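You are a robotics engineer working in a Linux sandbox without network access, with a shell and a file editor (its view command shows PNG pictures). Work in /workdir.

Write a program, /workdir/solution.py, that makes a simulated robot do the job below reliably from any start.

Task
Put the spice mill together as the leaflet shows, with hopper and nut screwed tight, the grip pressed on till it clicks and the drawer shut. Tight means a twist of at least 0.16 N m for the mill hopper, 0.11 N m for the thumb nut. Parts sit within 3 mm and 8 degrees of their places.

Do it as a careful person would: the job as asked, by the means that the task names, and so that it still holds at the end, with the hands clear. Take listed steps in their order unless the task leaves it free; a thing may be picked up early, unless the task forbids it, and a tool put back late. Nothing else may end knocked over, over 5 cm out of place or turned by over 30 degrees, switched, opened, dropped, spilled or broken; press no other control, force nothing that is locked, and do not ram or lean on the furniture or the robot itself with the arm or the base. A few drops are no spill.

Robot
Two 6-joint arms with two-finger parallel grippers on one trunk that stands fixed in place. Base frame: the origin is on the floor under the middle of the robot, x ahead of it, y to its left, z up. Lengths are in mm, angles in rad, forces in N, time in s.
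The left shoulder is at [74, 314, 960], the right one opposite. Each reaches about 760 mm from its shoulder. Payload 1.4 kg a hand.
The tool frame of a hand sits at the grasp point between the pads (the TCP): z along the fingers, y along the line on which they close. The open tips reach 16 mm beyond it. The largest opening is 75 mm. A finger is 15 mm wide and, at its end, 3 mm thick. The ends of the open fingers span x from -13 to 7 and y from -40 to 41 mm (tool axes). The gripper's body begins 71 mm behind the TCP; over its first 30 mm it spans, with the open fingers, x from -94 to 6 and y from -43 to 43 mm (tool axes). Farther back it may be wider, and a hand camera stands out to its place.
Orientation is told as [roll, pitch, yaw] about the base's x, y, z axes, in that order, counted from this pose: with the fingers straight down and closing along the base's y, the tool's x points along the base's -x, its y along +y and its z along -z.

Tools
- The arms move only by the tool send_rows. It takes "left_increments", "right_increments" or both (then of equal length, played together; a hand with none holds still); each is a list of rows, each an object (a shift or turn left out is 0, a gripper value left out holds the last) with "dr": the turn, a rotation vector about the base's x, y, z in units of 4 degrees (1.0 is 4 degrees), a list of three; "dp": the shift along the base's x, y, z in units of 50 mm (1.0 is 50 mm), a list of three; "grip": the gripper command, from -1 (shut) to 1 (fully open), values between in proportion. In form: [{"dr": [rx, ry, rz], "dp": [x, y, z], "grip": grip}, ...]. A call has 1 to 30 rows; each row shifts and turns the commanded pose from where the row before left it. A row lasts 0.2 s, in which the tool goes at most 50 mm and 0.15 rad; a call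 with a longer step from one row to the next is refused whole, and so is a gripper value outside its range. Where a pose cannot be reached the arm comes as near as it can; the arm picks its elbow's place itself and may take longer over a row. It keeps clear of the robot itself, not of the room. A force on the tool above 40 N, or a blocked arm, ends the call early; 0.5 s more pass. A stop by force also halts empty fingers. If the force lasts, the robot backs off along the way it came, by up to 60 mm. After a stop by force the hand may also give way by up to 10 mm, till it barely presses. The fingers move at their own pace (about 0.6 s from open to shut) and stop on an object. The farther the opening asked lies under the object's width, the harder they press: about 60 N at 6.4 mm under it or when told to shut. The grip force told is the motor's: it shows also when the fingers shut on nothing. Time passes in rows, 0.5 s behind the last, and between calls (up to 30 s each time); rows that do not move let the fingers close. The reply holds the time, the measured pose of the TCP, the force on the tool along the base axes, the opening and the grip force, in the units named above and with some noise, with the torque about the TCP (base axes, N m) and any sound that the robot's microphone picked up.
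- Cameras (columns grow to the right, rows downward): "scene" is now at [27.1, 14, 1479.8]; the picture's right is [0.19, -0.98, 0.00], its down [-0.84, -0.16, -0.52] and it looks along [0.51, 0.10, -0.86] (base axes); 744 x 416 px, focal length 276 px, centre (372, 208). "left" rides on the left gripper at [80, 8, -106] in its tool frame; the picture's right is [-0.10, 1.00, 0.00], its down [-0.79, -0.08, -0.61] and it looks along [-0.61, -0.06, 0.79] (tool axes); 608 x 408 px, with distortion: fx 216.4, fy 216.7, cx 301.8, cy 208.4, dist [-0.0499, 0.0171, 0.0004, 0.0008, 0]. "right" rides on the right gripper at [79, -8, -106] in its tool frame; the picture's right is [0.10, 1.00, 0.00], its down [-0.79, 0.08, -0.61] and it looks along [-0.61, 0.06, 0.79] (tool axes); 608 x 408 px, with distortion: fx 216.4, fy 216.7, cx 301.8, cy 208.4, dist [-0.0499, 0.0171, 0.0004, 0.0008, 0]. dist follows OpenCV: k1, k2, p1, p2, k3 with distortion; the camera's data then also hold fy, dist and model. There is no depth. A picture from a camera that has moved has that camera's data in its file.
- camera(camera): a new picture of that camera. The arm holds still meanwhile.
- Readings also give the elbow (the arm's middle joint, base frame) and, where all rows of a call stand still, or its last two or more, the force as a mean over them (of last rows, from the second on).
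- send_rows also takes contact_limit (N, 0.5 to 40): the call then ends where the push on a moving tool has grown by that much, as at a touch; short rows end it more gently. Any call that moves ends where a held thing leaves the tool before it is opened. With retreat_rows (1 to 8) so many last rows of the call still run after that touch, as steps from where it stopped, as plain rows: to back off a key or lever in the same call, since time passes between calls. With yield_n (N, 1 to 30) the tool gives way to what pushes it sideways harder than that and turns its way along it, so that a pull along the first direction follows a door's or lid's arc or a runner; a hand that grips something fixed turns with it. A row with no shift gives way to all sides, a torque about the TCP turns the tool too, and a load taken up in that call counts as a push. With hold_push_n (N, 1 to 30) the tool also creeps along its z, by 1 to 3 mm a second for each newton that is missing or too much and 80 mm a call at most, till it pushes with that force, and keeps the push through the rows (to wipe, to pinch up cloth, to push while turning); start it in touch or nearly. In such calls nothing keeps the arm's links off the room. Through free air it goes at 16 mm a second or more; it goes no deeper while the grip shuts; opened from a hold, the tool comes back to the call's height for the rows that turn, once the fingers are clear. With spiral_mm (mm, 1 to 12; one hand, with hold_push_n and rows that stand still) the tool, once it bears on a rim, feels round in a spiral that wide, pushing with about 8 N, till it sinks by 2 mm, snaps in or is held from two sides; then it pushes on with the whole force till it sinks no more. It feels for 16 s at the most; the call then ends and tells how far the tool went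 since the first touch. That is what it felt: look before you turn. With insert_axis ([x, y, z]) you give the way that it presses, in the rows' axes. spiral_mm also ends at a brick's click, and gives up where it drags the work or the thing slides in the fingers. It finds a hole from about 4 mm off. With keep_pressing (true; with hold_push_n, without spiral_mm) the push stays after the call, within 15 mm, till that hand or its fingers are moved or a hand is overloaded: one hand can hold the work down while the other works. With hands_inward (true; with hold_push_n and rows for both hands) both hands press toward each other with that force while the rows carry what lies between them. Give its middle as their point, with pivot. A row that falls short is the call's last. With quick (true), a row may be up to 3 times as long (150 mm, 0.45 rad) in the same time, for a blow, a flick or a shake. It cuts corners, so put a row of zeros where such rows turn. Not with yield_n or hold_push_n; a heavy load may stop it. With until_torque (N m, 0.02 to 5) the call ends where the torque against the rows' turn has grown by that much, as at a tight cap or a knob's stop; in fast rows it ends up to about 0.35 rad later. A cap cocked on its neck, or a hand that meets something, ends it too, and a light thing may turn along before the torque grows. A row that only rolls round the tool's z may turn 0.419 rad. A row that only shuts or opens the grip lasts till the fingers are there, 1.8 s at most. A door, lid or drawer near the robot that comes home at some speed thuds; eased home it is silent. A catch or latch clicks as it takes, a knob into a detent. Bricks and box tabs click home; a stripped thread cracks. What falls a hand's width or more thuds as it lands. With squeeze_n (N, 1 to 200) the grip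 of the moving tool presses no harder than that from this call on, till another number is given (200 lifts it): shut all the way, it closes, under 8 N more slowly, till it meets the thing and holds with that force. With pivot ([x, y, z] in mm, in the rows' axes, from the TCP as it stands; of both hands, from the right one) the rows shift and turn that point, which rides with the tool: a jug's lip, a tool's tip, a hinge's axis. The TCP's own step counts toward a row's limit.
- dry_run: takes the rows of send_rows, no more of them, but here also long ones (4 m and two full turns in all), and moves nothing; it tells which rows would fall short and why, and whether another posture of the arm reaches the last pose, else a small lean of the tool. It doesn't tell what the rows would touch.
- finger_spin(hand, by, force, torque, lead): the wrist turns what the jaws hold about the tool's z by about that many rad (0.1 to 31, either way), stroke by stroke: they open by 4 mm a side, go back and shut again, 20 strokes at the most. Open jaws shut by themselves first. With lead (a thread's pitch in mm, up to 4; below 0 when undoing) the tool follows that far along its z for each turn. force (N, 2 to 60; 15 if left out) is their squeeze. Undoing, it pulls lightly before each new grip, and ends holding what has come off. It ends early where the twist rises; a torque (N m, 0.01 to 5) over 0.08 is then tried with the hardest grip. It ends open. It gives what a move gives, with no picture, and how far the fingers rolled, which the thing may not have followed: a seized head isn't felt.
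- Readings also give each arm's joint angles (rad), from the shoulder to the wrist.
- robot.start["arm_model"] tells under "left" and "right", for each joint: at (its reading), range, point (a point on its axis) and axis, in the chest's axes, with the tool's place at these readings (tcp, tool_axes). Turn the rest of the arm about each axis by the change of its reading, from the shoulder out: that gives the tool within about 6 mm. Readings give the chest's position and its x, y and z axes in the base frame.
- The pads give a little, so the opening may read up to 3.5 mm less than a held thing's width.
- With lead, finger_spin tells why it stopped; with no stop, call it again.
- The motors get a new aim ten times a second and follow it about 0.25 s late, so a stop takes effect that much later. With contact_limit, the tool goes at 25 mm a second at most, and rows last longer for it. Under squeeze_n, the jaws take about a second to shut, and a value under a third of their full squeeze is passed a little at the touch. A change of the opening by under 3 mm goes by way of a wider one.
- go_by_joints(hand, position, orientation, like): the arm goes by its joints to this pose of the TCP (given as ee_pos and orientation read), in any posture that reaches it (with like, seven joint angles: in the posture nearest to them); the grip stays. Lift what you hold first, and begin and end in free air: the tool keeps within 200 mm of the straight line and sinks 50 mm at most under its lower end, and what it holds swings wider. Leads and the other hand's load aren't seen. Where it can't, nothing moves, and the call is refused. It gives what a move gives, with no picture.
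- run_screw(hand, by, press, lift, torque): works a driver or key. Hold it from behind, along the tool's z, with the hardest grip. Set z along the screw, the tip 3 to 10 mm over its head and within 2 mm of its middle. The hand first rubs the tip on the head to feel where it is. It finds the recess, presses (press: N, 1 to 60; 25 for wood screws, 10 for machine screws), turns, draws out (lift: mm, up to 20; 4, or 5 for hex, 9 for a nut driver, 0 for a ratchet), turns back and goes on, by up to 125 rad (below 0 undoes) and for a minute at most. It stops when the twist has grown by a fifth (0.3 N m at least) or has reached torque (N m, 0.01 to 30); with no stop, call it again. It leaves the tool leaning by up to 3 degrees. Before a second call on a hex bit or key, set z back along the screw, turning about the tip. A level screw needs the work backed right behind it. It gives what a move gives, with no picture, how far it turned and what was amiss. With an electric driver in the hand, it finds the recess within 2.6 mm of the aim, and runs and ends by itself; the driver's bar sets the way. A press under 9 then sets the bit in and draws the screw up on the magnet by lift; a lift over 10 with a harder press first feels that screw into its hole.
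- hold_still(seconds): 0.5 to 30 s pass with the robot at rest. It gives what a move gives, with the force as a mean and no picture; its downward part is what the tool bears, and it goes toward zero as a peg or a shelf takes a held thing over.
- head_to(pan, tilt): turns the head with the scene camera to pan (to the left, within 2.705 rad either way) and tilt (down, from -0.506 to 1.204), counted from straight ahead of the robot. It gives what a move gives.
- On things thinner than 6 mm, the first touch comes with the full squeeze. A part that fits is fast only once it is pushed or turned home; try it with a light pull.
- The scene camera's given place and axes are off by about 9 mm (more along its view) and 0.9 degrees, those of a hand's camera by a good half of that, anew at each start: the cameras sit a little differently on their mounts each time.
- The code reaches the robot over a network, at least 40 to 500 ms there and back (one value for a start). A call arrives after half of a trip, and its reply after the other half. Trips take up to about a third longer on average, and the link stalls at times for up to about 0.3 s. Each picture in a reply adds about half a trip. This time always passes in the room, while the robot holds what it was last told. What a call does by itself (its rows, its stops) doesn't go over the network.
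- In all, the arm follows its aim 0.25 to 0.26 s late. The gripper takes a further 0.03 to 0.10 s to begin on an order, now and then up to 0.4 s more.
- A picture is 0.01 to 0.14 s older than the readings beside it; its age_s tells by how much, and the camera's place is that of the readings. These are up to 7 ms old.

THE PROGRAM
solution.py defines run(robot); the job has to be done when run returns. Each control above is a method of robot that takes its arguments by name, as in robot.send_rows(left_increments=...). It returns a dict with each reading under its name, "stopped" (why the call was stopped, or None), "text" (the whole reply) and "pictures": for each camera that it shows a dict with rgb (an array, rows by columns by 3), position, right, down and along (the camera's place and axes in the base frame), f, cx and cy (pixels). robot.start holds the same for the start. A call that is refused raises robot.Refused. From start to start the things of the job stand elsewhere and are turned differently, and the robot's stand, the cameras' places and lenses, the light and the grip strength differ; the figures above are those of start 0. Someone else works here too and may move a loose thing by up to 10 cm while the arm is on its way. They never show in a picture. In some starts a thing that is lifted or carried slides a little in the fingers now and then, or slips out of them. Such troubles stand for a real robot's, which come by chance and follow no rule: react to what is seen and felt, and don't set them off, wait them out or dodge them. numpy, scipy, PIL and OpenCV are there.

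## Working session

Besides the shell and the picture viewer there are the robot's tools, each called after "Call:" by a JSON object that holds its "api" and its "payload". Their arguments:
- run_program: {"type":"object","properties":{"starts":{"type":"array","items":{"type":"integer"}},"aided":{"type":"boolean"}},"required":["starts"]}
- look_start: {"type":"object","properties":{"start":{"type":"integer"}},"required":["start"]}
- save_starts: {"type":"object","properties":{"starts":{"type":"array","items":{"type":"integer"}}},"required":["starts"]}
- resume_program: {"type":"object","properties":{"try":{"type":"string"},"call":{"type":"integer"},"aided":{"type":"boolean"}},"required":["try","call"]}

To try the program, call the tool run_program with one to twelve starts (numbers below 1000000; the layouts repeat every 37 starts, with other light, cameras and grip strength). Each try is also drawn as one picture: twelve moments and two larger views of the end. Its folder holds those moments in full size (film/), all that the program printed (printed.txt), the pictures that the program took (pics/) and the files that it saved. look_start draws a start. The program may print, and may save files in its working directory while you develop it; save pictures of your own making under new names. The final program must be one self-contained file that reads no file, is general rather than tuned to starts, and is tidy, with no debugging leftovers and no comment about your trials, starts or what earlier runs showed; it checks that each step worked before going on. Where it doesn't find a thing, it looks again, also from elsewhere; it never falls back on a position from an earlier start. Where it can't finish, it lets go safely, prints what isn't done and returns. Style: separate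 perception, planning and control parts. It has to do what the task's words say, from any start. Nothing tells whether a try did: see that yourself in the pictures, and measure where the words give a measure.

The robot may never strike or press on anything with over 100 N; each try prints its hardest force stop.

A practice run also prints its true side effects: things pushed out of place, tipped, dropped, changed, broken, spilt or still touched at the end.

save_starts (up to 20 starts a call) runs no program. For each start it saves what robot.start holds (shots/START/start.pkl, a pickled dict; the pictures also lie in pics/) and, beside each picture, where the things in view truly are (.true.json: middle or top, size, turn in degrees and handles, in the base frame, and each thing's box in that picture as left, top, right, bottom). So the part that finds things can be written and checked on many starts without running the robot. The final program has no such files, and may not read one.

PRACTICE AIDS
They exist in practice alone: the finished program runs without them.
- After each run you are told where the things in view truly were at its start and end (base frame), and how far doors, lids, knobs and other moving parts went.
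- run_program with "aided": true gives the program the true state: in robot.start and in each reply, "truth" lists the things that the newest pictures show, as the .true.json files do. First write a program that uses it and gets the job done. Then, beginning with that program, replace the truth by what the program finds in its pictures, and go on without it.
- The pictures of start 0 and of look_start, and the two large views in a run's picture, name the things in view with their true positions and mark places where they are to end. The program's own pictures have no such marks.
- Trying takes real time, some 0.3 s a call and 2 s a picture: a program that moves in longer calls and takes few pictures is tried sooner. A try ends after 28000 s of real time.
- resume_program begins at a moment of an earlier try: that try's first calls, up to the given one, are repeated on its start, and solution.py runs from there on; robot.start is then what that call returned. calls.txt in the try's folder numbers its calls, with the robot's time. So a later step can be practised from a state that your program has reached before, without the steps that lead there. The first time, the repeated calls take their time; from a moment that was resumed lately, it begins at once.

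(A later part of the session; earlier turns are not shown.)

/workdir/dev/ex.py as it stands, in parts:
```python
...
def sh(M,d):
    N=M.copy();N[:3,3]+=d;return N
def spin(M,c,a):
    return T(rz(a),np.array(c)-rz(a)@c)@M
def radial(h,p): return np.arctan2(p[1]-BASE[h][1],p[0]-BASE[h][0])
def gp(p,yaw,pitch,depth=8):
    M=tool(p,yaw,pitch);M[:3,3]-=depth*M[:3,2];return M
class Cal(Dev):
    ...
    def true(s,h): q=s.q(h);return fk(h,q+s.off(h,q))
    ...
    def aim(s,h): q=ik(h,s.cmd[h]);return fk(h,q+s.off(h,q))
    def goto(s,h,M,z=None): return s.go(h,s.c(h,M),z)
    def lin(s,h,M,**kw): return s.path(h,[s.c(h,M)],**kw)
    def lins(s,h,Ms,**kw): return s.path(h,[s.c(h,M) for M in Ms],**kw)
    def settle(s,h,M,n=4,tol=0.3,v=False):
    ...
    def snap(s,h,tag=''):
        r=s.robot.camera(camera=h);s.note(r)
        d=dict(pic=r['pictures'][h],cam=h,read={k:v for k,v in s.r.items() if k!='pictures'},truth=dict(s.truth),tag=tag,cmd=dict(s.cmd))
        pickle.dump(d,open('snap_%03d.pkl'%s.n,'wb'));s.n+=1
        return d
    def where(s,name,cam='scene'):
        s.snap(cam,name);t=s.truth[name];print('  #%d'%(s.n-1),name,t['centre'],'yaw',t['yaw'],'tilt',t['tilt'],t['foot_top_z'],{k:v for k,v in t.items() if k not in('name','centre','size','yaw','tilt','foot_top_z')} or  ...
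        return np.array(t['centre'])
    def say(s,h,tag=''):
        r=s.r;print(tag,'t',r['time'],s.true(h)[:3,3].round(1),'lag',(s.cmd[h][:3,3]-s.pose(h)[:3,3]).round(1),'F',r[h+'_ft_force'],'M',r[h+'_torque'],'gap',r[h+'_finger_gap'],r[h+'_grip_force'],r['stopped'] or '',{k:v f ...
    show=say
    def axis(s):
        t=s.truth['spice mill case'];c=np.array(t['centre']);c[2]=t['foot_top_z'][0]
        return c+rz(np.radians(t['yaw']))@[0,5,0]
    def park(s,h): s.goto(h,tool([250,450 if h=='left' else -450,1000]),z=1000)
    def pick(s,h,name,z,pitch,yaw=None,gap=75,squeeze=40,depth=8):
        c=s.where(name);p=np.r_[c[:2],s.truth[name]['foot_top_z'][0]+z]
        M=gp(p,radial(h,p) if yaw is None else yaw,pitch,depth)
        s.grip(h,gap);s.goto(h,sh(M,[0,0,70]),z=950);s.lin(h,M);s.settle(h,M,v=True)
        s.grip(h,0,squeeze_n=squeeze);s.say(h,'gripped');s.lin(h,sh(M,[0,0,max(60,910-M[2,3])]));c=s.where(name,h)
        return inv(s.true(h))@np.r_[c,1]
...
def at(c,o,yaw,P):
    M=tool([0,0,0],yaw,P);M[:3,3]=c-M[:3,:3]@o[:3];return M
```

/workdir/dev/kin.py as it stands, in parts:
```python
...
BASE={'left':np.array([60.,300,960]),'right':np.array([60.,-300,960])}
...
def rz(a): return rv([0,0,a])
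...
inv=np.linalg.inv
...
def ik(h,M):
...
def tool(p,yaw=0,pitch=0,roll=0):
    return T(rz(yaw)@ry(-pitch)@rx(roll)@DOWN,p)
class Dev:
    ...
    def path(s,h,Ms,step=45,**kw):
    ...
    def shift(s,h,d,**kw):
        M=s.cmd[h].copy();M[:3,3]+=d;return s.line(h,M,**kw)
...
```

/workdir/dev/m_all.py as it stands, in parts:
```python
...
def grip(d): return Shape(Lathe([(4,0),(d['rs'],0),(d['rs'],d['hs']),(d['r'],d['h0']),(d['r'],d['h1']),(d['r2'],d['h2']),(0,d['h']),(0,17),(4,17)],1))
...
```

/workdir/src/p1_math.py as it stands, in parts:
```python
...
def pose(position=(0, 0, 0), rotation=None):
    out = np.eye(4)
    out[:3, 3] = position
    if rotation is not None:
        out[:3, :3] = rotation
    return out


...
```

```bash
cd /workdir; ls runs; grep -v settle runs/016_start13/printed.txt | cut -c1-200
```

```text
002_start1
004_start0
005_start0
006_start9
007_start31
007_start32
008_start31
009_start13
009_start3
009_start34
009_start9
010_start13
011_start13
012_start13
013_start13
014_start13
015_start13
016_start13
resumed 0.31622776601687386
  #0 mill crank [535.0, -211.0, 766.0] yaw -113.0 tilt 0 [752.0, 780.0] 
gripped t 356.8 [ 537.4 -204.   765.9] lag [0.5 0.2 0.3] F [0.1, 0.1, 0.0] M [0.03, 0.03, 0.02] gap 11.2 33.9  
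  #1 mill crank [535.0, -210.0, 902.0] yaw -113.0 tilt 1 [887.0, 916.0] 
  #2 mill crank [455.0, 0.0, 950.0] yaw -118.0 tilt 1 [936.0, 965.0] 
dn t 365.4 [459.9   5.7 948.8] lag [ 2.  -1.9  5.2] F [1.6, 1.0, 0.9] M [0.04, 0.0, -0.03] gap 11.2 34.0  
dn t 366.5 [460.6   6.1 945.9] lag [ 1.2 -2.4  4.1] F [2.3, 0.4, 0.0] M [0.0, 0.01, 0.02] gap 11.2 34.0  
dn t 367.7 [460.5   5.3 941.4] lag [ 1.3 -1.6  4.6] F [1.3, 1.3, 0.0] M [-0.03, 0.05, 0.02] gap 11.2 34.0  
dn t 369.0 [460.    5.2 938.9] lag [ 1.7 -1.5  3.1] F [0.6, 0.6, -0.3] M [0.02, 0.04, -0.01] gap 11.2 34.0  
dn t 370.2 [460.6   5.8 935.2] lag [ 1.1 -2.1  2.8] F [2.5, 0.3, -1.3] M [0.06, -0.04, -0.02] gap 11.2 34.2  
dn t 371.4 [460.2   6.4 932.3] lag [ 1.5 -2.8  1.7] F [2.8, 1.4, -0.7] M [0.04, 0.02, 0.04] gap 11.2 33.8  
dn t 372.6 [461.2   5.5 930. ] lag [ 0.5 -1.9  0. ] F [0.8, 0.0, -0.5] M [0.03, 0.02, 0.01] gap 11.2 33.8  
dn t 373.9 [460.9   5.8 926.6] lag [ 0.7 -2.2 -0.6] F [0.0, 0.2, 0.0] M [0.04, -0.01, -0.03] gap 11.2 33.9  
dn t 375.1 [461.5   5.7 923.2] lag [ 0.1 -2.1 -1.2] F [0.9, 0.4, 0.3] M [0.02, 0.02, -0.01] gap 11.2 34.4  
dn t 376.3 [463.4   6.8 922.6] lag [-1.8 -3.3 -4.6] F [0.4, 1.3, 2.7] M [0.05, 0.03, 0.0] gap 11.2 34.0  
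dn t 377.6 [464.5   7.9 922.6] lag [-2.9 -4.4 -8.7] F [1.1, 0.2, 3.6] M [0.02, -0.01, 0.04] gap 11.2 34.4  
  #3 mill crank [460.0, 1.0, 921.0] yaw -118.0 tilt 3 [905.0, 937.0] 
  #4 burr spindle [475.0, 31.0, 877.0] yaw -118.0 tilt 1 [820.0, 933.0] 
turn t 380.3 [466.    5.4 922.2] lag [-1.1 -3.2 -8.2] F [-2.5, -1.3, -1.2] M [0.02, -0.08, -0.07] gap 11.2 34.3  
  #5 mill crank [462.0, -2.0, 921.0] yaw -111.0 tilt 3 [905.0, 937.0] 
  #6 burr spindle [475.0, 31.0, 877.0] yaw -115.0 tilt 0 [820.0, 933.0] 
turn t 383.1 [469.2   3.9 922.5] lag [-0.8 -2.5 -8.4] F [0.0, 0.8, 0.5] M [-0.02, -0.02, -0.01] gap 11.2 34.0  
  #7 mill crank [466.0, -3.0, 921.0] yaw -104.0 tilt 2 [905.0, 937.0] 
  #8 burr spindle [475.0, 30.0, 877.0] yaw -108.0 tilt 0 [820.0, 933.0] 
turn t 385.9 [471.5   4.6 921.7] lag [ 0.5 -3.7 -7.7] F [-3.7, -1.8, 0.5] M [0.07, 0.03, 0.0] gap 11.2 34.4  
  #9 mill crank [471.0, -4.0, 921.0] yaw -97.0 tilt 2 [905.0, 937.0] 
  #10 burr spindle [475.0, 30.0, 877.0] yaw -102.0 tilt 0 [820.0, 933.0] 
turn t 388.5 [475.3   3.4 921.9] lag [ 0.3 -2.5 -7.9] F [-2.8, -0.6, -0.7] M [0.05, 0.0, 0.01] gap 11.2 34.6  
  #11 mill crank [475.0, -4.0, 921.0] yaw -91.0 tilt 2 [905.0, 937.0] 
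  #12 burr spindle [475.0, 31.0, 877.0] yaw -95.0 tilt 0 [820.0, 933.0] 
  #13 mill crank [472.0, -5.0, 919.0] yaw -96.0 tilt 5 [901.0, 938.0] 
  #14 thumb nut [493.0, -130.0, 762.0] yaw -92.0 tilt 0 [752.0, 773.0] 
gripped t 408.3 [ 485.3 -133.1  767.5] lag [ 0.9 -0.8 -0.2] F [-0.3, -0.5, 0.9] M [-0.03, 0.0, -0.03] gap 22.3 27.2  
  #15 thumb nut [491.0, -130.0, 901.0] yaw -91.0 tilt 0 [891.0, 912.0] 
  #16 thumb nut [476.0, 28.0, 948.0] yaw -46.0 tilt 1 [938.0, 959.0] 
dn t 417.3 [473.   23.6 952.2] lag [-0.8  1.8  3.8] F [2.1, 0.8, 0.0] M [0.01, 0.04, -0.01] gap 22.3 27.9  
dn t 418.5 [472.8  24.4 947.4] lag [-0.7  1.   4.6] F [2.0, 0.6, -0.6] M [-0.01, 0.04, 0.02] gap 22.3 27.1  
dn t 419.7 [471.9  24.  944. ] lag [0.2 1.3 4. ] F [-0.5, -0.9, 0.7] M [-0.04, 0.05, 0.01] gap 22.3 27.0  
dn t 420.9 [472.   24.5 943.9] lag [0.1 0.8 0.1] F [1.6, 0.7, 3.3] M [-0.06, 0.12, 0.0] gap 22.3 27.0  
dn t 422.2 [471.4  24.7 943.9] lag [ 0.6  0.6 -3.9] F [0.2, 0.5, 2.4] M [-0.03, 0.12, -0.01] gap 22.3 26.7  
dn t 423.4 [471.6  25.1 943.7] lag [ 0.4  0.2 -7.7] F [0.3, 0.9, 3.5] M [-0.05, 0.16, 0.0] gap 22.3 27.2  
  #17 thumb nut [474.0, 31.0, 939.0] yaw -43.0 tilt 1 [928.0, 949.0] 
turn t 425.7 [470.1  26.7 944.1] lag [-0.1 -0.4 -8.1] F [1.8, 1.2, 3.0] M [-0.01, 0.1, 0.05] gap 22.3 27.2  
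  #18 thumb nut [474.0, 31.0, 938.0] yaw -63.0 tilt 0 [928.0, 949.0] 
  #19 mill crank [471.0, -4.0, 920.0] yaw -95.0 tilt 5 [902.0, 937.0] 
turn t 428.8 [468.8  27.7 943.5] lag [-0.2  0.3 -7.5] F [-1.1, -1.0, 0.4] M [-0.01, 0.08, 0.02] gap 22.3 27.0  
  #20 thumb nut [474.0, 31.0, 938.0] yaw -83.0 tilt 0 [928.0, 949.0] 
  #21 mill crank [465.0, -3.0, 920.0] yaw -105.0 tilt 5 [902.0, 937.0] 
turn t 431.9 [468.3  29.9 943.4] lag [-0.4  0.2 -7.4] F [-1.8, -2.2, 1.1] M [0.03, 0.01, 0.0] gap 22.3 27.1  
  #22 thumb nut [474.0, 31.0, 938.0] yaw -104.0 tilt 0 [928.0, 949.0] 
  #23 mill crank [457.0, 0.0, 920.0] yaw -120.0 tilt 5 [902.0, 937.0] 
turn t 435.0 [468.8  31.8 943.6] lag [-0.9  0.4 -7.6] F [1.9, 1.1, 1.4] M [-0.01, 0.08, 0.02] gap 22.3 27.0  
  #24 thumb nut [474.0, 31.0, 938.0] yaw -125.0 tilt 0 [928.0, 949.0] 
  #25 mill crank [449.0, 6.0, 920.0] yaw -136.0 tilt 5 [902.0, 937.0] 
```

```bash
cd /workdir; tail -1 runs/016_start13/calls.txt
cat > solution.py <<'EOF'
import sys; sys.path.insert(0,'/workdir/dev')
from ex import *
def run(robot):
    D=Cal(robot,13);h='right';P=0.55
    A=D.axis()
    D.grip(h,45);D.lin(h,sh(D.aim(h),[-30,-30,45]));D.where('thumb nut',h);D.where('mill crank',h)
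    a=np.radians(D.truth['mill crank']['yaw']);u=rz(a)@[1,0,0];E=np.r_[A[:2],909]+70*u
    M=gp(E,a+np.pi,1.2,6);print(np.degrees(ik(h,M)))
    D.lin(h,sh(D.aim(h),60*u));D.goto(h,sh(M,60*u+[0,0,20]));D.lin(h,M);D.grip(h,24);D.where('mill crank',h)
    h='left';y0=radial(h,A)
    for s in range(9):
        z=D.where('thumb nut','right')[2];D.where('mill crank','right')
        G=lambda a,dz=0:gp(np.r_[A[:2],z-1+dz],y0+a,P,11)
        D.grip(h,34)
        if s==0: D.goto(h,G(0.9,50),z=990);D.lin(h,G(0.9));D.settle(h,G(0.9),n=1);D.snap('scene');D.snap('right')
        else: D.lins(h,[G(a) for a in np.linspace(-0.7,0.9,13)])
        D.grip(h,0,squeeze_n=30)
        D.lins(h,[G(0.9-0.1*i,-4) for i in range(1,17)],until_torque=0.15);D.say(h,'turn');D.say('right','hold')
        if D.r['stopped']: break
    D.where('thumb nut','right');D.where('mill crank','right');D.snap('scene')
EOF
```

```text
301 436.3 s camera
```

Call:
{"api": "resume_program", "payload": {"try": "016_start13", "call": 301, "aided": true}}

```text
start 13: the program ran to its end; ended at 573 s after 70 calls; force stops 0; side effects: mill crank is still touched; mill nut is still touched; picture: runs/017_start13/film.png
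truly, at the start (base frame, mm): spice mill case middle [469.0, 31.0, 796.0], turned -90.0 degrees; spice drawer middle [333.0, -90.0, 774.0], turned -77.0 degrees; ring burr middle [457.0, 233.0, 764.0], turned -117.0 degrees; burr spindle middle [514.0, 191.0, 814.0], turned -90.0 degrees; hopper cover middle [367.0, 203.0, 762.0], turned -85.0 degrees; thrust collar middle [320.0, 313.0, 757.0], turned 155.0 degrees; mill crank middle [535.0, -211.0, 766.0], turned -113.0 degrees; mill hopper middle [420.0, 314.0, 777.0], turned -167.0 degrees; thumb nut middle [493.0, -129.0, 762.0], turned -92.0 degrees; crank grip middle [404.0, -273.0, 771.0], turned -76.0 degrees; pastry board middle [424.0, 31.0, 753.0], turned -90.0 degrees
truly, at the end (base frame, mm): spice mill case middle [469.0, 31.0, 796.0], turned -90.0 degrees; spice drawer middle [333.0, -90.0, 774.0], turned -77.0 degrees; burr spindle middle [474.0, 30.0, 877.0], turned -116.0 degrees; hopper cover middle [474.0, 30.0, 885.0], turned -99.0 degrees; thrust collar middle [474.0, 30.0, 901.0], turned 117.0 degrees; mill crank middle [459.0, -3.0, 919.0], turned -115.0 degrees; mill hopper middle [474.0, 31.0, 854.0], turned -167.0 degrees; thumb nut middle [473.0, 29.0, 936.0], turned -179.0 degrees; crank grip middle [405.0, -273.0, 771.0], turned -76.0 degrees; pastry board middle [424.0, 31.0, 753.0], turned -90.0 degrees; mill leaflet middle [730.0, 19.0, 873.0], turned -89.0 degrees
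8  0.2 -7.3] F [0.0, -0.5, 1.4] M [0.08, 0.02, 0.08] gap 22.0 30.1  
hold t 493.3 [444.6 -38.6 911.7] lag [ 1.1 -0.4 -0.5] F [-0.1, 1.0, 0.6] M [0.01, 0.0, 0.02] gap 24.5 0.1  
  #11 thumb nut [473.0, 29.0, 938.0] yaw 3.0 tilt 1 [927.0, 949.0] 
  #12 mill crank [459.0, -2.0, 919.0] yaw -114.0 tilt 5 [901.0, 937.0] 
turn t 506.7 [474.   35.9 947.6] lag [-1.6  0.5 -4.9] F [-1.9, 1.5, -0.3] M [0.06, -0.06, 0.03] gap 22.7 28.1  
hold t 506.7 [444.5 -38.5 911.7] lag [ 1.2 -0.5 -0.5] F [-0.5, 1.0, 0.5] M [0.02, -0.02, -0.03] gap 24.5 0.1  
  #13 thumb nut [473.0, 30.0, 938.0] yaw -87.0 tilt 1 [927.0, 948.0] 
  #14 mill crank [459.0, -2.0, 920.0] yaw -114.0 tilt 4 [902.0, 937.0] 
turn t 519.7 [473.4  35.8 948.6] lag [-1.   0.6 -5.9] F [-5.1, 1.6, 0.3] M [-0.01, -0.05, 0.08] gap 22.0 29.3  
hold t 519.7 [444.4 -38.3 911.6] lag [ 1.3 -0.7 -0.4] F [-0.4, -0.4, 0.2] M [0.0, 0.02, 0.0] gap 24.5 0.0  
  #15 thumb nut [473.0, 29.0, 937.0] yaw -178.0 tilt 2 [926.0, 948.0] 
  #16 mill crank [459.0, -3.0, 920.0] yaw -114.0 tilt 5 [901.0, 938.0] 
turn t 532.2 [474.1  35.7 947.5] lag [-1.7  0.7 -5.8] F [-3.6, 2.3, 0.1] M [-0.02, -0.03, 0.0] gap 22.7 27.9  
hold t 532.2 [444.5 -38.3 911.6] lag [ 1.2 -0.7 -0.4] F [-0.6, 0.8, 0.2] M [-0.01, 0.0, -0.01] gap 24.5 0.6  
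  #17 thumb nut [473.0, 30.0, 937.0] yaw 94.0 tilt 1 [926.0, 948.0] 
  #18 mill crank [459.0, -2.0, 920.0] yaw -115.0 tilt 5 [902.0, 937.0] 
turn t 544.8 [473.2  33.6 948.4] lag [-0.9  2.8 -6.7] F [-2.1, 1.4, 1.0] M [-0.01, 0.0, 0.06] gap 22.0 29.5  
hold t 544.8 [444.4 -38.2 911.6] lag [ 1.3 -0.8 -0.4] F [-1.1, -0.2, 0.1] M [0.01, 0.01, -0.01] gap 24.5 0.1  
  #19 thumb nut [473.0, 29.0, 937.0] yaw 1.0 tilt 2 [926.0, 948.0] 
  #20 mill crank [459.0, -3.0, 919.0] yaw -115.0 tilt 6 [901.0, 938.0] 
turn t 558.0 [474.2  34.8 947.5] lag [-1.9  1.6 -5.8] F [-5.0, 2.4, -0.4] M [0.07, -0.03, 0.03] gap 23.0 27.8  
hold t 558.0 [444.4 -38.2 911.6] lag [ 1.3 -0.8 -0.4] F [0.2, -0.2, -0.1] M [0.01, -0.04, -0.01] gap 24.5 0.3  
  #21 thumb nut [473.0, 29.0, 937.0] yaw -88.0 tilt 1 [926.0, 947.0] 
  #22 mill crank [459.0, -3.0, 919.0] yaw -115.0 tilt 5 [901.0, 938.0] 
turn t 570.5 [474.4  34.6 948. ] lag [-2.   1.8 -6.4] F [-3.3, 0.2, -0.2] M [0.02, -0.03, 0.06] gap 22.0 29.7  
hold t 570.5 [444.4 -38.2 911.6] lag [ 1.3 -0.8 -0.4] F [-0.3, 0.1, 0.1] M [0.01, -0.01, -0.05] gap 24.5 0.3  
  #23 thumb nut [473.0, 29.0, 936.0] yaw -179.0 tilt 1 [925.0, 947.0] 
  #24 mill crank [459.0, -3.0, 919.0] yaw -115.0 tilt 5 [901.0, 938.0]
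```

```bash
cd /workdir; grep -v settle runs/017_start13/printed.txt | cut -c1-300;  python3 dev/sv.py v/a.png 2 1 full 017_start13:2,5,6
```

```text
resumed 1.3711309200802122
  #0 thumb nut [474.0, 30.0, 938.0] yaw -93.0 tilt 1 [928.0, 949.0] 
  #1 mill crank [461.0, -3.0, 919.0] yaw -112.0 tilt 5 [901.0, 938.0] 
[ 21.59  17.94 125.9  -24.42  42.46  20.84]
  #2 mill crank [461.0, -3.0, 919.0] yaw -112.0 tilt 5 [901.0, 938.0] 
  #3 thumb nut [474.0, 30.0, 938.0] yaw -93.0 tilt 1 [928.0, 949.0] 
  #4 mill crank [461.0, -3.0, 919.0] yaw -112.0 tilt 5 [901.0, 938.0] 
turn t 467.8 [473.4  37.9 944.6] lag [-1.  -1.4 -2. ] F [-2.5, 0.5, -0.3] M [0.05, -0.08, 0.06] gap 22.0 30.2  
hold t 467.8 [444.6 -38.7 911.7] lag [ 1.1 -0.3 -0.5] F [-1.5, 1.1, -1.4] M [-0.03, 0.0, -0.04] gap 24.5 0.1  
  #7 thumb nut [474.0, 30.0, 938.0] yaw 180.0 tilt 1 [928.0, 949.0] 
  #8 mill crank [460.0, -2.0, 920.0] yaw -114.0 tilt 5 [902.0, 937.0] 
turn t 480.4 [474.4  37.1 948.8] lag [-2.  -0.7 -6.1] F [-0.9, 1.3, 0.0] M [0.04, -0.02, 0.04] gap 23.0 27.7  
hold t 480.4 [444.6 -38.6 911.7] lag [ 1.1 -0.4 -0.5] F [-0.9, 0.2, 0.0] M [0.02, 0.02, 0.0] gap 24.5 0.1  
  #9 thumb nut [474.0, 30.0, 938.0] yaw 91.0 tilt 1 [927.0, 949.0] 
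  #10 mill crank [460.0, -2.0, 920.0] yaw -114.0 tilt 5 [902.0, 937.0] 
turn t 493.3 [474.2  36.2 950. ] lag [-1.8  0.2 -7.3] F [0.0, -0.5, 1.4] M [0.08, 0.02, 0.08] gap 22.0 30.1  
hold t 493.3 [444.6 -38.6 911.7] lag [ 1.1 -0.4 -0.5] F [-0.1, 1.0, 0.6] M [0.01, 0.0, 0.02] gap 24.5 0.1  
  #11 thumb nut [473.0, 29.0, 938.0] yaw 3.0 tilt 1 [927.0, 949.0] 
  #12 mill crank [459.0, -2.0, 919.0] yaw -114.0 tilt 5 [901.0, 937.0] 
turn t 506.7 [474.   35.9 947.6] lag [-1.6  0.5 -4.9] F [-1.9, 1.5, -0.3] M [0.06, -0.06, 0.03] gap 22.7 28.1  
hold t 506.7 [444.5 -38.5 911.7] lag [ 1.2 -0.5 -0.5] F [-0.5, 1.0, 0.5] M [0.02, -0.02, -0.03] gap 24.5 0.1  
  #13 thumb nut [473.0, 30.0, 938.0] yaw -87.0 tilt 1 [927.0, 948.0] 
  #14 mill crank [459.0, -2.0, 920.0] yaw -114.0 tilt 4 [902.0, 937.0] 
turn t 519.7 [473.4  35.8 948.6] lag [-1.   0.6 -5.9] F [-5.1, 1.6, 0.3] M [-0.01, -0.05, 0.08] gap 22.0 29.3  
hold t 519.7 [444.4 -38.3 911.6] lag [ 1.3 -0.7 -0.4] F [-0.4, -0.4, 0.2] M [0.0, 0.02, 0.0] gap 24.5 0.0  
  #15 thumb nut [473.0, 29.0, 937.0] yaw -178.0 tilt 2 [926.0, 948.0] 
  #16 mill crank [459.0, -3.0, 920.0] yaw -114.0 tilt 5 [901.0, 938.0] 
turn t 532.2 [474.1  35.7 947.5] lag [-1.7  0.7 -5.8] F [-3.6, 2.3, 0.1] M [-0.02, -0.03, 0.0] gap 22.7 27.9  
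hold t 532.2 [444.5 -38.3 911.6] lag [ 1.2 -0.7 -0.4] F [-0.6, 0.8, 0.2] M [-0.01, 0.0, -0.01] gap 24.5 0.6  
  #17 thumb nut [473.0, 30.0, 937.0] yaw 94.0 tilt 1 [926.0, 948.0] 
  #18 mill crank [459.0, -2.0, 920.0] yaw -115.0 tilt 5 [902.0, 937.0] 
turn t 544.8 [473.2  33.6 948.4] lag [-0.9  2.8 -6.7] F [-2.1, 1.4, 1.0] M [-0.01, 0.0, 0.06] gap 22.0 29.5  
hold t 544.8 [444.4 -38.2 911.6] lag [ 1.3 -0.8 -0.4] F [-1.1, -0.2, 0.1] M [0.01, 0.01, -0.01] gap 24.5 0.1  
  #19 thumb nut [473.0, 29.0, 937.0] yaw 1.0 tilt 2 [926.0, 948.0] 
  #20 mill crank [459.0, -3.0, 919.0] yaw -115.0 tilt 6 [901.0, 938.0] 
turn t 558.0 [474.2  34.8 947.5] lag [-1.9  1.6 -5.8] F [-5.0, 2.4, -0.4] M [0.07, -0.03, 0.03] gap 23.0 27.8  
hold t 558.0 [444.4 -38.2 911.6] lag [ 1.3 -0.8 -0.4] F [0.2, -0.2, -0.1] M [0.01, -0.04, -0.01] gap 24.5 0.3  
  #21 thumb nut [473.0, 29.0, 937.0] yaw -88.0 tilt 1 [926.0, 947.0] 
  #22 mill crank [459.0, -3.0, 919.0] yaw -115.0 tilt 5 [901.0, 938.0] 
turn t 570.5 [474.4  34.6 948. ] lag [-2.   1.8 -6.4] F [-3.3, 0.2, -0.2] M [0.02, -0.03, 0.06] gap 22.0 29.7  
hold t 570.5 [444.4 -38.2 911.6] lag [ 1.3 -0.8 -0.4] F [-0.3, 0.1, 0.1] M [0.01, -0.01, -0.05] gap 24.5 0.3  
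  #23 thumb nut [473.0, 29.0, 936.0] yaw -179.0 tilt 1 [925.0, 947.0] 
  #24 mill crank [459.0, -3.0, 919.0] yaw -115.0 tilt 5 [901.0, 938.0] 
```

View /workdir/v/a.png

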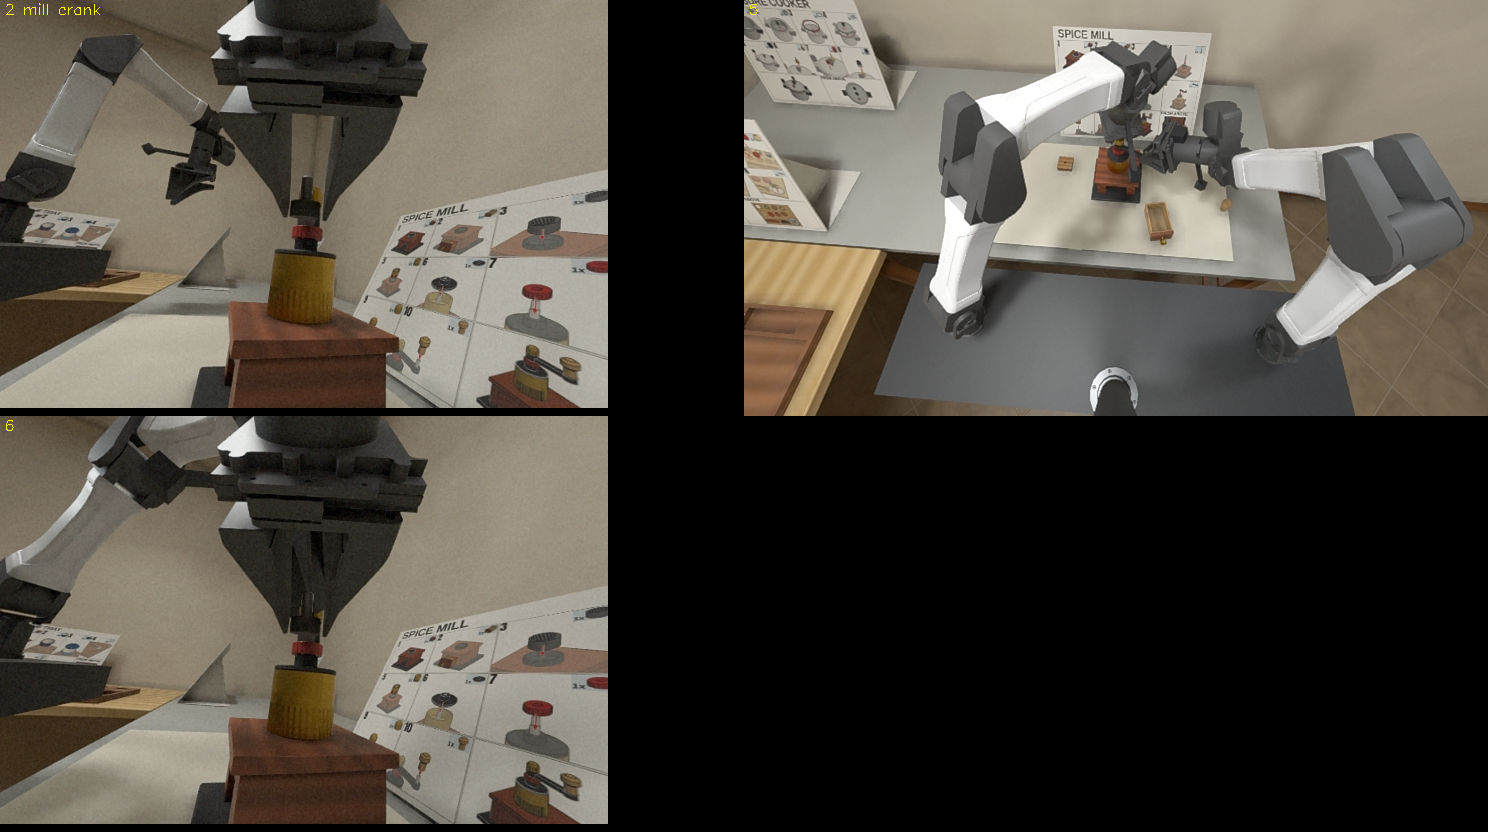

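```bash
cd /workdir; tail -1 runs/017_start13/calls.txt
cat > solution.py <<'EOF'
import sys; sys.path.insert(0,'/workdir/dev')
from ex import *
def run(robot):
    D=Cal(robot,13);P=0.55
    A=D.axis();h='left';y0=radial(h,A);e=-0.7
    def rep(k):
        D.snap('right');t=D.truth
        print(k,'cmd %.1f'%np.degrees(np.arctan2(*(-D.aim(h)[1::-1,0]))),'hand %.1f'%np.degrees(np.arctan2(*(-D.true(h)[1::-1,0]))),'nut',t['thumb nut']['yaw'],t['thumb nut']['foot_top_z'],'crank',t['mill crank']['yaw'],t['mill crank']['tilt'],t['mill crank']['foot_top_z'],'M',D.r[h+'_torque'],D.true(h)[:3,3],D.r[h+'_finger_gap'],'hold',D.pose('right')[:3,3],D.r['right_ft_force'],D.r['stopped'] or '')
    for s in range(22):
        z=D.truth['thumb nut']['centre'][2]
        G=lambda a,dz=0:gp(np.r_[A[:2],z-1+dz],y0+a,P,11)
        D.grip(h,34)
        D.lins(h,[G(a) for a in np.linspace(e,0.9,14)])
        D.grip(h,0,squeeze_n=40);e=-0.9
        D.lins(h,[G(0.9-0.1*i,-4) for i in range(1,19)],until_torque=0.12);rep(s)
        if D.r['stopped'] or 'torque' in D.r['text'].split('left_ee')[0]: print(D.r['text'][:300]);break
EOF
```

```text
371 572.4 s camera
```

Call:
{"api": "resume_program", "payload": {"try": "017_start13", "call": 371, "aided": true}}

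```text
start 13: the program ran to its end; ended at 765 s after 70 calls; force stops 0; side effects: mill nut is still touched; picture: runs/018_start13/film.png
truly, at the start (base frame, mm): spice mill case middle [469.0, 31.0, 796.0], turned -90.0 degrees; spice drawer middle [333.0, -90.0, 774.0], turned -77.0 degrees; ring burr middle [457.0, 233.0, 764.0], turned -117.0 degrees; burr spindle middle [514.0, 191.0, 814.0], turned -90.0 degrees; hopper cover middle [367.0, 203.0, 762.0], turned -85.0 degrees; thrust collar middle [320.0, 313.0, 757.0], turned 155.0 degrees; mill crank middle [535.0, -211.0, 766.0], turned -113.0 degrees; mill hopper middle [420.0, 314.0, 777.0], turned -167.0 degrees; thumb nut middle [493.0, -129.0, 762.0], turned -92.0 degrees; crank grip middle [404.0, -273.0, 771.0], turned -76.0 degrees; pastry board middle [424.0, 31.0, 753.0], turned -90.0 degrees
truly, at the end (base frame, mm): spice mill case middle [470.0, 31.0, 796.0], turned -90.0 degrees; spice drawer middle [333.0, -90.0, 774.0], turned -77.0 degrees; hopper cover middle [474.0, 30.0, 885.0], turned -100.0 degrees; thrust collar middle [474.0, 29.0, 901.0], turned 117.0 degrees; mill crank middle [460.0, -2.0, 921.0], turned -115.0 degrees; mill hopper middle [475.0, 31.0, 854.0], turned -167.0 degrees; thumb nut middle [475.0, 29.0, 933.0], turned -108.0 degrees; crank grip middle [405.0, -273.0, 771.0], turned -76.0 degrees; pastry board middle [424.0, 31.0, 753.0], turned -90.0 degrees; mill leaflet middle [730.0, 19.0, 873.0], turned -89.0 degrees
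.3 hold [447.5 -34.5 914.5] [-0.5, 0.4, 0.4] 
4 cmd -84.6 hand -84.8 nut 39.0 [924.0, 946.0] crank -114.0 5 [902.0, 937.0] M [0.04, 0.02, 0.04] [474.82  36.19 944.67] 22.7 hold [447.4 -34.4 914.5] [-0.6, 0.5, 0.1] 
5 cmd -84.6 hand -84.6 nut -61.0 [924.0, 945.0] crank -115.0 5 [902.0, 937.0] M [0.04, -0.02, 0.03] [474.92  35.37 944.08] 22.7 hold [447.4 -34.4 914.5] [0.2, -0.4, -0.6] 
6 cmd -84.6 hand -84.6 nut -162.0 [924.0, 945.0] crank -115.0 5 [901.0, 937.0] M [0.03, -0.01, 0.05] [475.15  34.52 944.08] 22.3 hold [447.4 -34.4 914.5] [0.4, 0.2, 0.5] 
7 cmd -84.6 hand -84.5 nut 98.0 [923.0, 945.0] crank -114.0 5 [901.0, 938.0] M [0.06, 0.08, 0.02] [474.68  34.16 943.32] 22.0 hold [447.4 -34.4 914.5] [-0.3, -0.8, 0.0] 
8 cmd -84.6 hand -84.4 nut -4.0 [923.0, 945.0] crank -114.0 5 [902.0, 938.0] M [0.05, 0.01, 0.04] [474.59  36.01 942.68] 22.3 hold [447.4 -34.4 914.5] [-0.7, 0.4, 0.4] 
9 cmd -84.6 hand -84.2 nut -106.0 [923.0, 945.0] crank -114.0 4 [903.0, 937.0] M [0.09, 0.03, 0.07] [474.48  34.88 941.81] 22.7 hold [447.4 -34.4 914.5] [-0.1, 0.1, -0.1] 
10 cmd -84.6 hand -84.0 nut 153.0 [922.0, 944.0] crank -115.0 3 [904.0, 937.0] M [0.03, 0.01, 0.02] [475.21  35.89 942.82] 22.7 hold [447.4 -34.4 914.5] [0.1, 0.5, 0.7] 
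11 cmd -84.6 hand -84.4 nut 51.0 [922.0, 944.0] crank -114.0 2 [905.0, 937.0] M [0.09, -0.06, 0.01] [474.87  35.39 940.25] 22.7 hold [447.4 -34.4 914.5] [-0.4, -0.1, 0.4] 
12 cmd -84.6 hand -84.3 nut -49.0 [922.0, 944.0] crank -115.0 1 [906.0, 937.0] M [0.06, 0.03, -0.01] [475.66  34.36 941.51] 22.0 hold [447.5 -34.4 914.5] [0.0, 0.1, 0.1] 
STOP t 763.8 [471.7  32.5 941.5] lag [ 0.3  5.1 -0.3] F [0.0, -0.4, 0.2] M [0.0, 0.02, 0.02] gap 22.0 37.3 stopped in row 11 (left hand): the torque grew by the amount asked; the commanded pose is now the measured one {'stopped in row 11 (left hand)': 'the torque grew by the amount asked; the commanded pose is now the measured one'}
13 cmd -39.6 hand -39.6 nut -108.0 [922.0, 943.0] crank -115.0 1 [906.0, 936.0] M [0.0, 0.02, 0.02] [471.74  32.49 941.54] 22.0 hold [446.3 -34.1 914.4] [0.4, -0.2, -0.7] stopped in row 11 (left hand): the torque grew by the amount asked; the commanded pose is now the measured one
time: 763.8
left_ee_pos: [470.0, 38.4, 941.3]
left_orientation: [-0.07, -0.543, -0.633]
left_ft_force: [0.0, -0.4, 0.2]
left_torque: [0.0, 0.02, 0.02]
left_finger_gap: 22.0
left_grip_force: 37.3
left_joint angles: [0.534, 0.515, 0.0, 1.375, 0.716, 1.45, -0.086]
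left_elbow: [189.1, 224.0, 1190.0]
rig
```

```bash
cd /workdir; tail -1 runs/018_start13/calls.txt
cat > solution.py <<'EOF'
import sys; sys.path.insert(0,'/workdir/dev')
from ex import *
def run(robot):
    D=Cal(robot,13);P=0.55
    A=D.axis();h='left';y0=radial(h,A);M=sh(D.aim(h),[0,0,-3])
    def rep(k):
        D.snap('right');t=D.truth
        print(k,'cmd %.1f'%np.degrees(np.arctan2(*(-D.aim(h)[1::-1,0]))),'hand %.1f'%np.degrees(np.arctan2(*(-D.true(h)[1::-1,0]))),'nut',t['thumb nut']['yaw'],'crank',t['mill crank']['yaw'],t['mill crank']['tilt'],'M',D.r[h+'_torque'],D.true(h)[:3,3],D.r[h+'_finger_gap'],'hold',D.pose('right')[:3,3],D.r['right_ft_force'],D.r['stopped'] or '')
    for k in range(1,15):
        D.lins(h,[spin(M,A,-0.06*k)]);rep(k)
        if D.r[h+'_torque'][2]>0.45: break
    D.lins(h,[spin(M,A,-0.06*k+0.1)]);rep(k)
    D.grip(h,40);D.lin(h,sh(D.aim(h),[-20,20,60]));D.park(h);rep(0)
    h='right';D.grip(h,45);D.lin(h,sh(D.aim(h),-60*D.aim(h)[:3,2]));D.goto(h,tool([380,-250,950],0,P));rep(0)
    c=D.where('mill crank');a=np.radians(D.truth['mill crank']['yaw']);E=A+70*(rz(a)@[1,0,0]);y0=radial(h,E)
    o=D.pick(h,'crank grip',29,P,depth=6,gap=55,squeeze=60)
    M=at(E+[0,0,184+19.5+6],o,y0,P);D.goto(h,M,z=985);D.settle(h,M,n=1);c=D.where('crank grip',h)
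    for k in range(14):
        D.shift(h,[0,0,-5.]);D.say(h,'dn')
        if k%3==2: D.where('crank grip',h);D.where('mill crank',h)
EOF
```

```text
441 764.2 s camera
```

Call:
{"api": "resume_program", "payload": {"try": "018_start13", "call": 441, "aided": true}}

```text
start 13: the program ran to its end; ended at 854 s after 75 calls; force stops 0; side effects: mill knob is still touched; picture: runs/019_start13/film.png
truly, at the start (base frame, mm): spice mill case middle [469.0, 31.0, 796.0], turned -90.0 degrees; spice drawer middle [333.0, -90.0, 774.0], turned -77.0 degrees; ring burr middle [457.0, 233.0, 764.0], turned -117.0 degrees; burr spindle middle [514.0, 191.0, 814.0], turned -90.0 degrees; hopper cover middle [367.0, 203.0, 762.0], turned -85.0 degrees; thrust collar middle [320.0, 313.0, 757.0], turned 155.0 degrees; mill crank middle [535.0, -211.0, 766.0], turned -113.0 degrees; mill hopper middle [420.0, 314.0, 777.0], turned -167.0 degrees; thumb nut middle [493.0, -129.0, 762.0], turned -92.0 degrees; crank grip middle [404.0, -273.0, 771.0], turned -76.0 degrees; pastry board middle [424.0, 31.0, 753.0], turned -90.0 degrees
truly, at the end (base frame, mm): spice mill case middle [470.0, 31.0, 796.0], turned -90.0 degrees; spice drawer middle [333.0, -90.0, 774.0], turned -77.0 degrees; hopper cover middle [474.0, 30.0, 885.0], turned -99.0 degrees; thrust collar middle [474.0, 30.0, 901.0], turned 118.0 degrees; mill crank middle [460.0, -2.0, 921.0], turned -116.0 degrees; mill hopper middle [475.0, 31.0, 854.0], turned -167.0 degrees; thumb nut middle [474.0, 29.0, 933.0], turned -143.0 degrees; crank grip middle [444.0, -33.0, 936.0], turned -45.0 degrees; pastry board middle [425.0, 31.0, 753.0], turned -90.0 degrees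; mill leaflet middle [730.0, 19.0, 873.0], turned -89.0 degrees
17 -0.88  0.96 -0.08 -0.13] [ 0.13  0.45 -0.6   0.75 -0.75 -0.13]
  settled [-1.89 -0.29 -1.07]
gripped t 822.8 [ 401.6 -273.6  786. ] lag [ 0.5 -0.7 -1. ] F [-0.2, -0.1, 1.4] M [-0.01, 0.0, -0.02] gap 26.3 51.5  
  #19 crank grip [399.0, -271.0, 892.0] yaw -75.0 tilt 1 [872.0, 912.0] 
  #20 crank grip [437.0, -30.0, 959.0] yaw -45.0 tilt 1 [939.0, 978.0] 
dn t 831.4 [437.1 -30.1 970.3] lag [ 2.1 -0.4 -1.2] F [1.2, 0.4, -0.1] M [0.02, 0.01, 0.03] gap 26.3 51.2  
dn t 832.6 [436.6 -29.7 967. ] lag [ 2.6 -0.8 -2.9] F [1.9, 0.4, 3.0] M [-0.05, 0.11, 0.03] gap 26.3 51.1  
dn t 833.8 [437.1 -29.7 966. ] lag [ 2.1 -0.8 -6.9] F [-1.0, -1.5, 3.3] M [-0.02, 0.09, 0.02] gap 26.3 50.9  
  #21 crank grip [437.0, -30.0, 952.0] yaw -45.0 tilt 1 [932.0, 971.0] 
  #22 mill crank [455.0, -1.0, 921.0] yaw -122.0 tilt 2 [906.0, 937.0] 
dn t 836.4 [437.1 -30.6 964.7] lag [  2.1  -0.  -10.6] F [1.6, 2.0, 2.5] M [-0.04, 0.07, -0.01] gap 26.3 51.2  
dn t 837.6 [437.1 -30.6 952.4] lag [ 2.  -0.  -3.3] F [1.7, 0.9, 2.0] M [-0.04, 0.07, 0.0] gap 26.3 50.8  
dn t 838.8 [437.6 -30.1 950.9] lag [ 1.5 -0.5 -6.8] F [0.2, -1.2, 4.9] M [0.0, 0.09, 0.02] gap 26.3 51.0  {'heard': 'snap'}
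  #23 crank grip [438.0, -30.0, 936.0] yaw -45.0 tilt 1 [916.0, 956.0] 
  #24 mill crank [456.0, 0.0, 921.0] yaw -121.0 tilt 1 [906.0, 936.0] 
dn t 841.6 [437.2 -30.5 950.4] lag [  1.8  -0.2 -11.3] F [-0.5, -1.5, 7.6] M [0.03, 0.13, 0.04] gap 26.3 51.2  
dn t 842.9 [437.4 -31.1 949.8] lag [  1.6   0.4 -15.7] F [-1.1, -2.2, 8.1] M [0.03, 0.17, 0.05] gap 26.3 50.9  
dn t 844.3 [437. -31. 950.] lag [  2.    0.3 -20.9] F [0.1, -0.6, 8.9] M [0.01, 0.33, 0.05] gap 26.3 50.5  
  #25 crank grip [437.0, -31.0, 936.0] yaw -44.0 tilt 1 [916.0, 956.0] 
  #26 mill crank [455.0, -1.0, 921.0] yaw -120.0 tilt 2 [905.0, 937.0] 
dn t 847.0 [437.4 -31.3 949.4] lag [  1.6   0.6 -25.3] F [-2.5, -3.7, 11.4] M [0.03, 0.23, 0.07] gap 26.3 50.7  
dn t 848.3 [437.9 -31.5 949.1] lag [  1.1   0.8 -30. ] F [-1.5, -3.7, 12.7] M [-0.02, 0.24, 0.04] gap 26.3 51.4  
dn t 849.5 [438.4 -31.7 948.5] lag [  0.5   1.  -34.4] F [-2.6, -4.2, 13.0] M [0.0, 0.29, 0.05] gap 26.3 51.5  
  #27 crank grip [439.0, -32.0, 936.0] yaw -44.0 tilt 1 [916.0, 955.0] 
  #28 mill crank [457.0, -1.0, 921.0] yaw -119.0 tilt 2 [905.0, 937.0] 
dn t 852.2 [440.6 -31.9 948.5] lag [ -1.7   1.2 -39.4] F [-2.8, -5.7, 15.1] M [0.05, 0.27, 0.05] gap 26.3 50.9  
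dn t 853.4 [443.2 -32.1 948.6] lag [ -4.3   1.3 -44.5] F [-3.4, -6.7, 16.2] M [0.02, 0.25, 0.07] gap 26.3 51.4
```

```bash
cd /workdir; grep -v settle runs/019_start13/printed.txt | cut -c1-260
```

```text
resumed 0.6557438524302256
1 cmd -43.0 hand -42.6 nut -111.0 crank -118.0 1 M [0.08, 0.11, 0.09] [472.52  33.37 941.21] 22.0 hold [445.4 -33.6 914.3] [-0.1, 1.1, -0.8] 
2 cmd -46.4 hand -45.7 nut -114.0 crank -118.0 2 M [-0.04, 0.11, 0.12] [471.98  32.84 941.28] 22.0 hold [445.  -33.4 914.1] [-1.0, -0.1, 0.2] 
3 cmd -49.9 hand -49.1 nut -117.0 crank -119.0 2 M [-0.04, 0.13, 0.11] [472.38  32.78 941.45] 22.0 hold [444.7 -33.2 913.9] [-1.8, 0.0, -0.6] 
4 cmd -53.3 hand -52.6 nut -121.0 crank -119.0 2 M [-0.06, 0.15, 0.14] [472.58  33.24 941.11] 22.0 hold [444.4 -33.1 913.8] [-0.3, 0.1, -0.2] 
5 cmd -56.7 hand -56.1 nut -124.0 crank -120.0 2 M [0.0, 0.07, 0.15] [473.53  34.26 940.96] 22.0 hold [444.1 -32.6 913.7] [-1.2, -0.3, -0.4] 
6 cmd -60.2 hand -59.5 nut -128.0 crank -120.0 2 M [-0.01, 0.11, 0.2] [473.62  34.2  941.42] 22.0 hold [443.7 -32.5 913.6] [-2.0, 0.7, 0.1] 
7 cmd -63.6 hand -62.9 nut -131.0 crank -122.0 2 M [-0.01, 0.22, 0.12] [473.14  32.7  941.46] 22.0 hold [442.7 -31.7 913.7] [-2.2, 0.6, -0.1] 
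8 cmd -67.1 hand -66.0 nut -134.0 crank -122.0 2 M [0.02, 0.19, 0.19] [474.23  34.25 941.21] 22.0 hold [442.4 -31.7 913.5] [-1.5, 0.2, -0.2] 
9 cmd -70.5 hand -69.8 nut -138.0 crank -121.0 2 M [-0.06, 0.15, 0.16] [473.19  33.6  940.51] 22.0 hold [442.  -31.5 913.5] [-1.8, 0.5, 0.1] 
10 cmd -73.9 hand -72.9 nut -141.0 crank -122.0 2 M [-0.05, 0.15, 0.12] [474.34  33.78 940.95] 22.0 hold [441.8 -31.5 913.3] [-1.4, -0.1, 0.9] 
11 cmd -77.4 hand -76.8 nut -145.0 crank -122.0 2 M [-0.02, 0.14, 0.12] [474.22  34.02 941.11] 22.0 hold [441.5 -31.3 913.1] [-1.6, -0.9, -0.4] 
12 cmd -80.8 hand -80.3 nut -148.0 crank -122.0 2 M [-0.05, 0.16, 0.07] [474.32  33.21 940.99] 22.0 hold [441.2 -31.2 913. ] [-2.3, -0.2, -0.2] 
13 cmd -84.2 hand -83.2 nut -151.0 crank -124.0 2 M [0.0, 0.13, 0.15] [474.92  34.25 940.62] 22.0 hold [439.9 -30.2 912.9] [-2.2, 0.2, -0.4] 
14 cmd -87.7 hand -86.4 nut -154.0 crank -127.0 2 M [0.02, 0.15, 0.23] [475.31  34.46 940.47] 22.0 hold [437.4 -27.5 913.1] [-2.9, 1.5, -0.4] 
14 cmd -82.0 hand -82.5 nut -151.0 crank -123.0 1 M [0.04, 0.05, -0.01] [474.59  33.97 940.59] 22.0 hold [440.2 -30.5 912.7] [0.3, -0.9, 0.1] 
0 cmd -0.0 hand -0.6 nut -150.0 crank -122.0 2 M [-0.02, -0.01, -0.01] [254.07 451.2  999.24] 40.0 hold [441.  -31.3 912.6] [0.0, -0.4, 0.8] 
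0 cmd -0.0 hand 0.2 nut -150.0 crank -122.0 2 M [0.02, -0.03, 0.01] [ 377.8  -246.23  947.65] 45.4 hold [ 380.  -245.1  949.4] [2.0, 0.3, 0.0] 
  #17 mill crank [455.0, -1.0, 921.0] yaw -122.0 tilt 2 [906.0, 937.0] 
  #18 crank grip [405.0, -273.0, 771.0] yaw -76.0 tilt 0 [752.0, 791.0] 
gripped t 822.8 [ 401.6 -273.6  786. ] lag [ 0.5 -0.7 -1. ] F [-0.2, -0.1, 1.4] M [-0.01, 0.0, -0.02] gap 26.3 51.5  
  #19 crank grip [399.0, -271.0, 892.0] yaw -75.0 tilt 1 [872.0, 912.0] 
  #20 crank grip [437.0, -30.0, 959.0] yaw -45.0 tilt 1 [939.0, 978.0] 
dn t 831.4 [437.1 -30.1 970.3] lag [ 2.1 -0.4 -1.2] F [1.2, 0.4, -0.1] M [0.02, 0.01, 0.03] gap 26.3 51.2  
dn t 832.6 [436.6 -29.7 967. ] lag [ 2.6 -0.8 -2.9] F [1.9, 0.4, 3.0] M [-0.05, 0.11, 0.03] gap 26.3 51.1  
dn t 833.8 [437.1 -29.7 966. ] lag [ 2.1 -0.8 -6.9] F [-1.0, -1.5, 3.3] M [-0.02, 0.09, 0.02] gap 26.3 50.9  
  #21 crank grip [437.0, -30.0, 952.0] yaw -45.0 tilt 1 [932.0, 971.0] 
  #22 mill crank [455.0, -1.0, 921.0] yaw -122.0 tilt 2 [906.0, 937.0] 
dn t 836.4 [437.1 -30.6 964.7] lag [  2.1  -0.  -10.6] F [1.6, 2.0, 2.5] M [-0.04, 0.07, -0.01] gap 26.3 51.2  
dn t 837.6 [437.1 -30.6 952.4] lag [ 2.  -0.  -3.3] F [1.7, 0.9, 2.0] M [-0.04, 0.07, 0.0] gap 26.3 50.8  
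dn t 838.8 [437.6 -30.1 950.9] lag [ 1.5 -0.5 -6.8] F [0.2, -1.2, 4.9] M [0.0, 0.09, 0.02] gap 26.3 51.0  {'heard': 'snap'}
  #23 crank grip [438.0, -30.0, 936.0] yaw -45.0 tilt 1 [916.0, 956.0] 
  #24 mill crank [456.0, 0.0, 921.0] yaw -121.0 tilt 1 [906.0, 936.0] 
dn t 841.6 [437.2 -30.5 950.4] lag [  1.8  -0.2 -11.3] F [-0.5, -1.5, 7.6] M [0.03, 0.13, 0.04] gap 26.3 51.2  
dn t 842.9 [437.4 -31.1 949.8] lag [  1.6   0.4 -15.7] F [-1.1, -2.2, 8.1] M [0.03, 0.17, 0.05] gap 26.3 50.9  
dn t 844.3 [437. -31. 950.] lag [  2.    0.3 -20.9] F [0.1, -0.6, 8.9] M [0.01, 0.33, 0.05] gap 26.3 50.5  
  #25 crank grip [437.0, -31.0, 936.0] yaw -44.0 tilt 1 [916.0, 956.0] 
  #26 mill crank [455.0, -1.0, 921.0] yaw -120.0 tilt 2 [905.0, 937.0] 
dn t 847.0 [437.4 -31.3 949.4] lag [  1.6   0.6 -25.3] F [-2.5, -3.7, 11.4] M [0.03, 0.23, 0.07] gap 26.3 50.7  
dn t 848.3 [437.9 -31.5 949.1] lag [  1.1   0.8 -30. ] F [-1.5, -3.7, 12.7] M [-0.02, 0.24, 0.04] gap 26.3 51.4  
dn t 849.5 [438.4 -31.7 948.5] lag [  0.5   1.  -34.4] F [-2.6, -4.2, 13.0] M [0.0, 0.29, 0.05] gap 26.3 51.5  
  #27 crank grip [439.0, -32.0, 936.0] yaw -44.0 tilt 1 [916.0, 955.0] 
  #28 mill crank [457.0, -1.0, 921.0] yaw -119.0 tilt 2 [905.0, 937.0] 
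dn t 852.2 [440.6 -31.9 948.5] lag [ -1.7   1.2 -39.4] F [-2.8, -5.7, 15.1] M [0.05, 0.27, 0.05] gap 26.3 50.9  
dn t 853.4 [443.2 -32.1 948.6] lag [ -4.3   1.3 -44.5] F [-3.4, -6.7, 16.2] M [0.02, 0.25, 0.07] gap 26.3 51.4  
```

```bash
cd /workdir
cat > solution.py <<'EOF'
import sys; sys.path.insert(0,'/workdir/dev')
from ex import *
def run(robot):
    D=Cal(robot,13);h='right';P=0.55
    for k in BASE: D.park(k)
    c=D.where('spice drawer');A=D.axis();a=np.radians(D.truth['spice drawer']['yaw']+90);u=rz(a)@[1,0,0]
    p=np.r_[c[:2],752+26]+u*(-29.5+8)
    M=gp(p,a,P,6);D.goto(h,sh(M,[0,0,70]),z=950);D.lin(h,M);D.settle(h,M,n=2)
    D.grip(h,0,squeeze_n=40);D.say(h,'gripped');D.lin(h,sh(M,[0,0,50]));c=D.where('spice drawer',h)
    o=inv(D.true(h))@np.r_[c,1]
    M=at(A+[-52-58.5-8,0,12.5+22+10],o,0,P);D.goto(h,M);D.settle(h,M,n=1);D.where('spice drawer',h)
    for k in range(3): D.shift(h,[0,0,-4.]);D.say(h,'dn')
    D.where('spice drawer',h)
    for k in range(10):
        D.shift(h,[6.,0,0]);D.say(h,'in')
        if k%3==0: D.where('spice drawer',h)
    D.grip(h,72);D.shift(h,[-50,0,10.]);c=D.where('spice drawer',h);D.grip(h,0,squeeze_n=20)
    M=gp(np.r_[c[0]-58.5-10,A[1],752+35],0,0.7,14);D.lin(h,M)
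    for k in range(12):
        D.shift(h,[6.,0,0]);D.say(h,'push')
        if k%3==2: D.where('spice drawer',h)
    D.shift(h,[-60,0,30.]);D.where('spice drawer',h)
EOF
```

```text
(no output)
```

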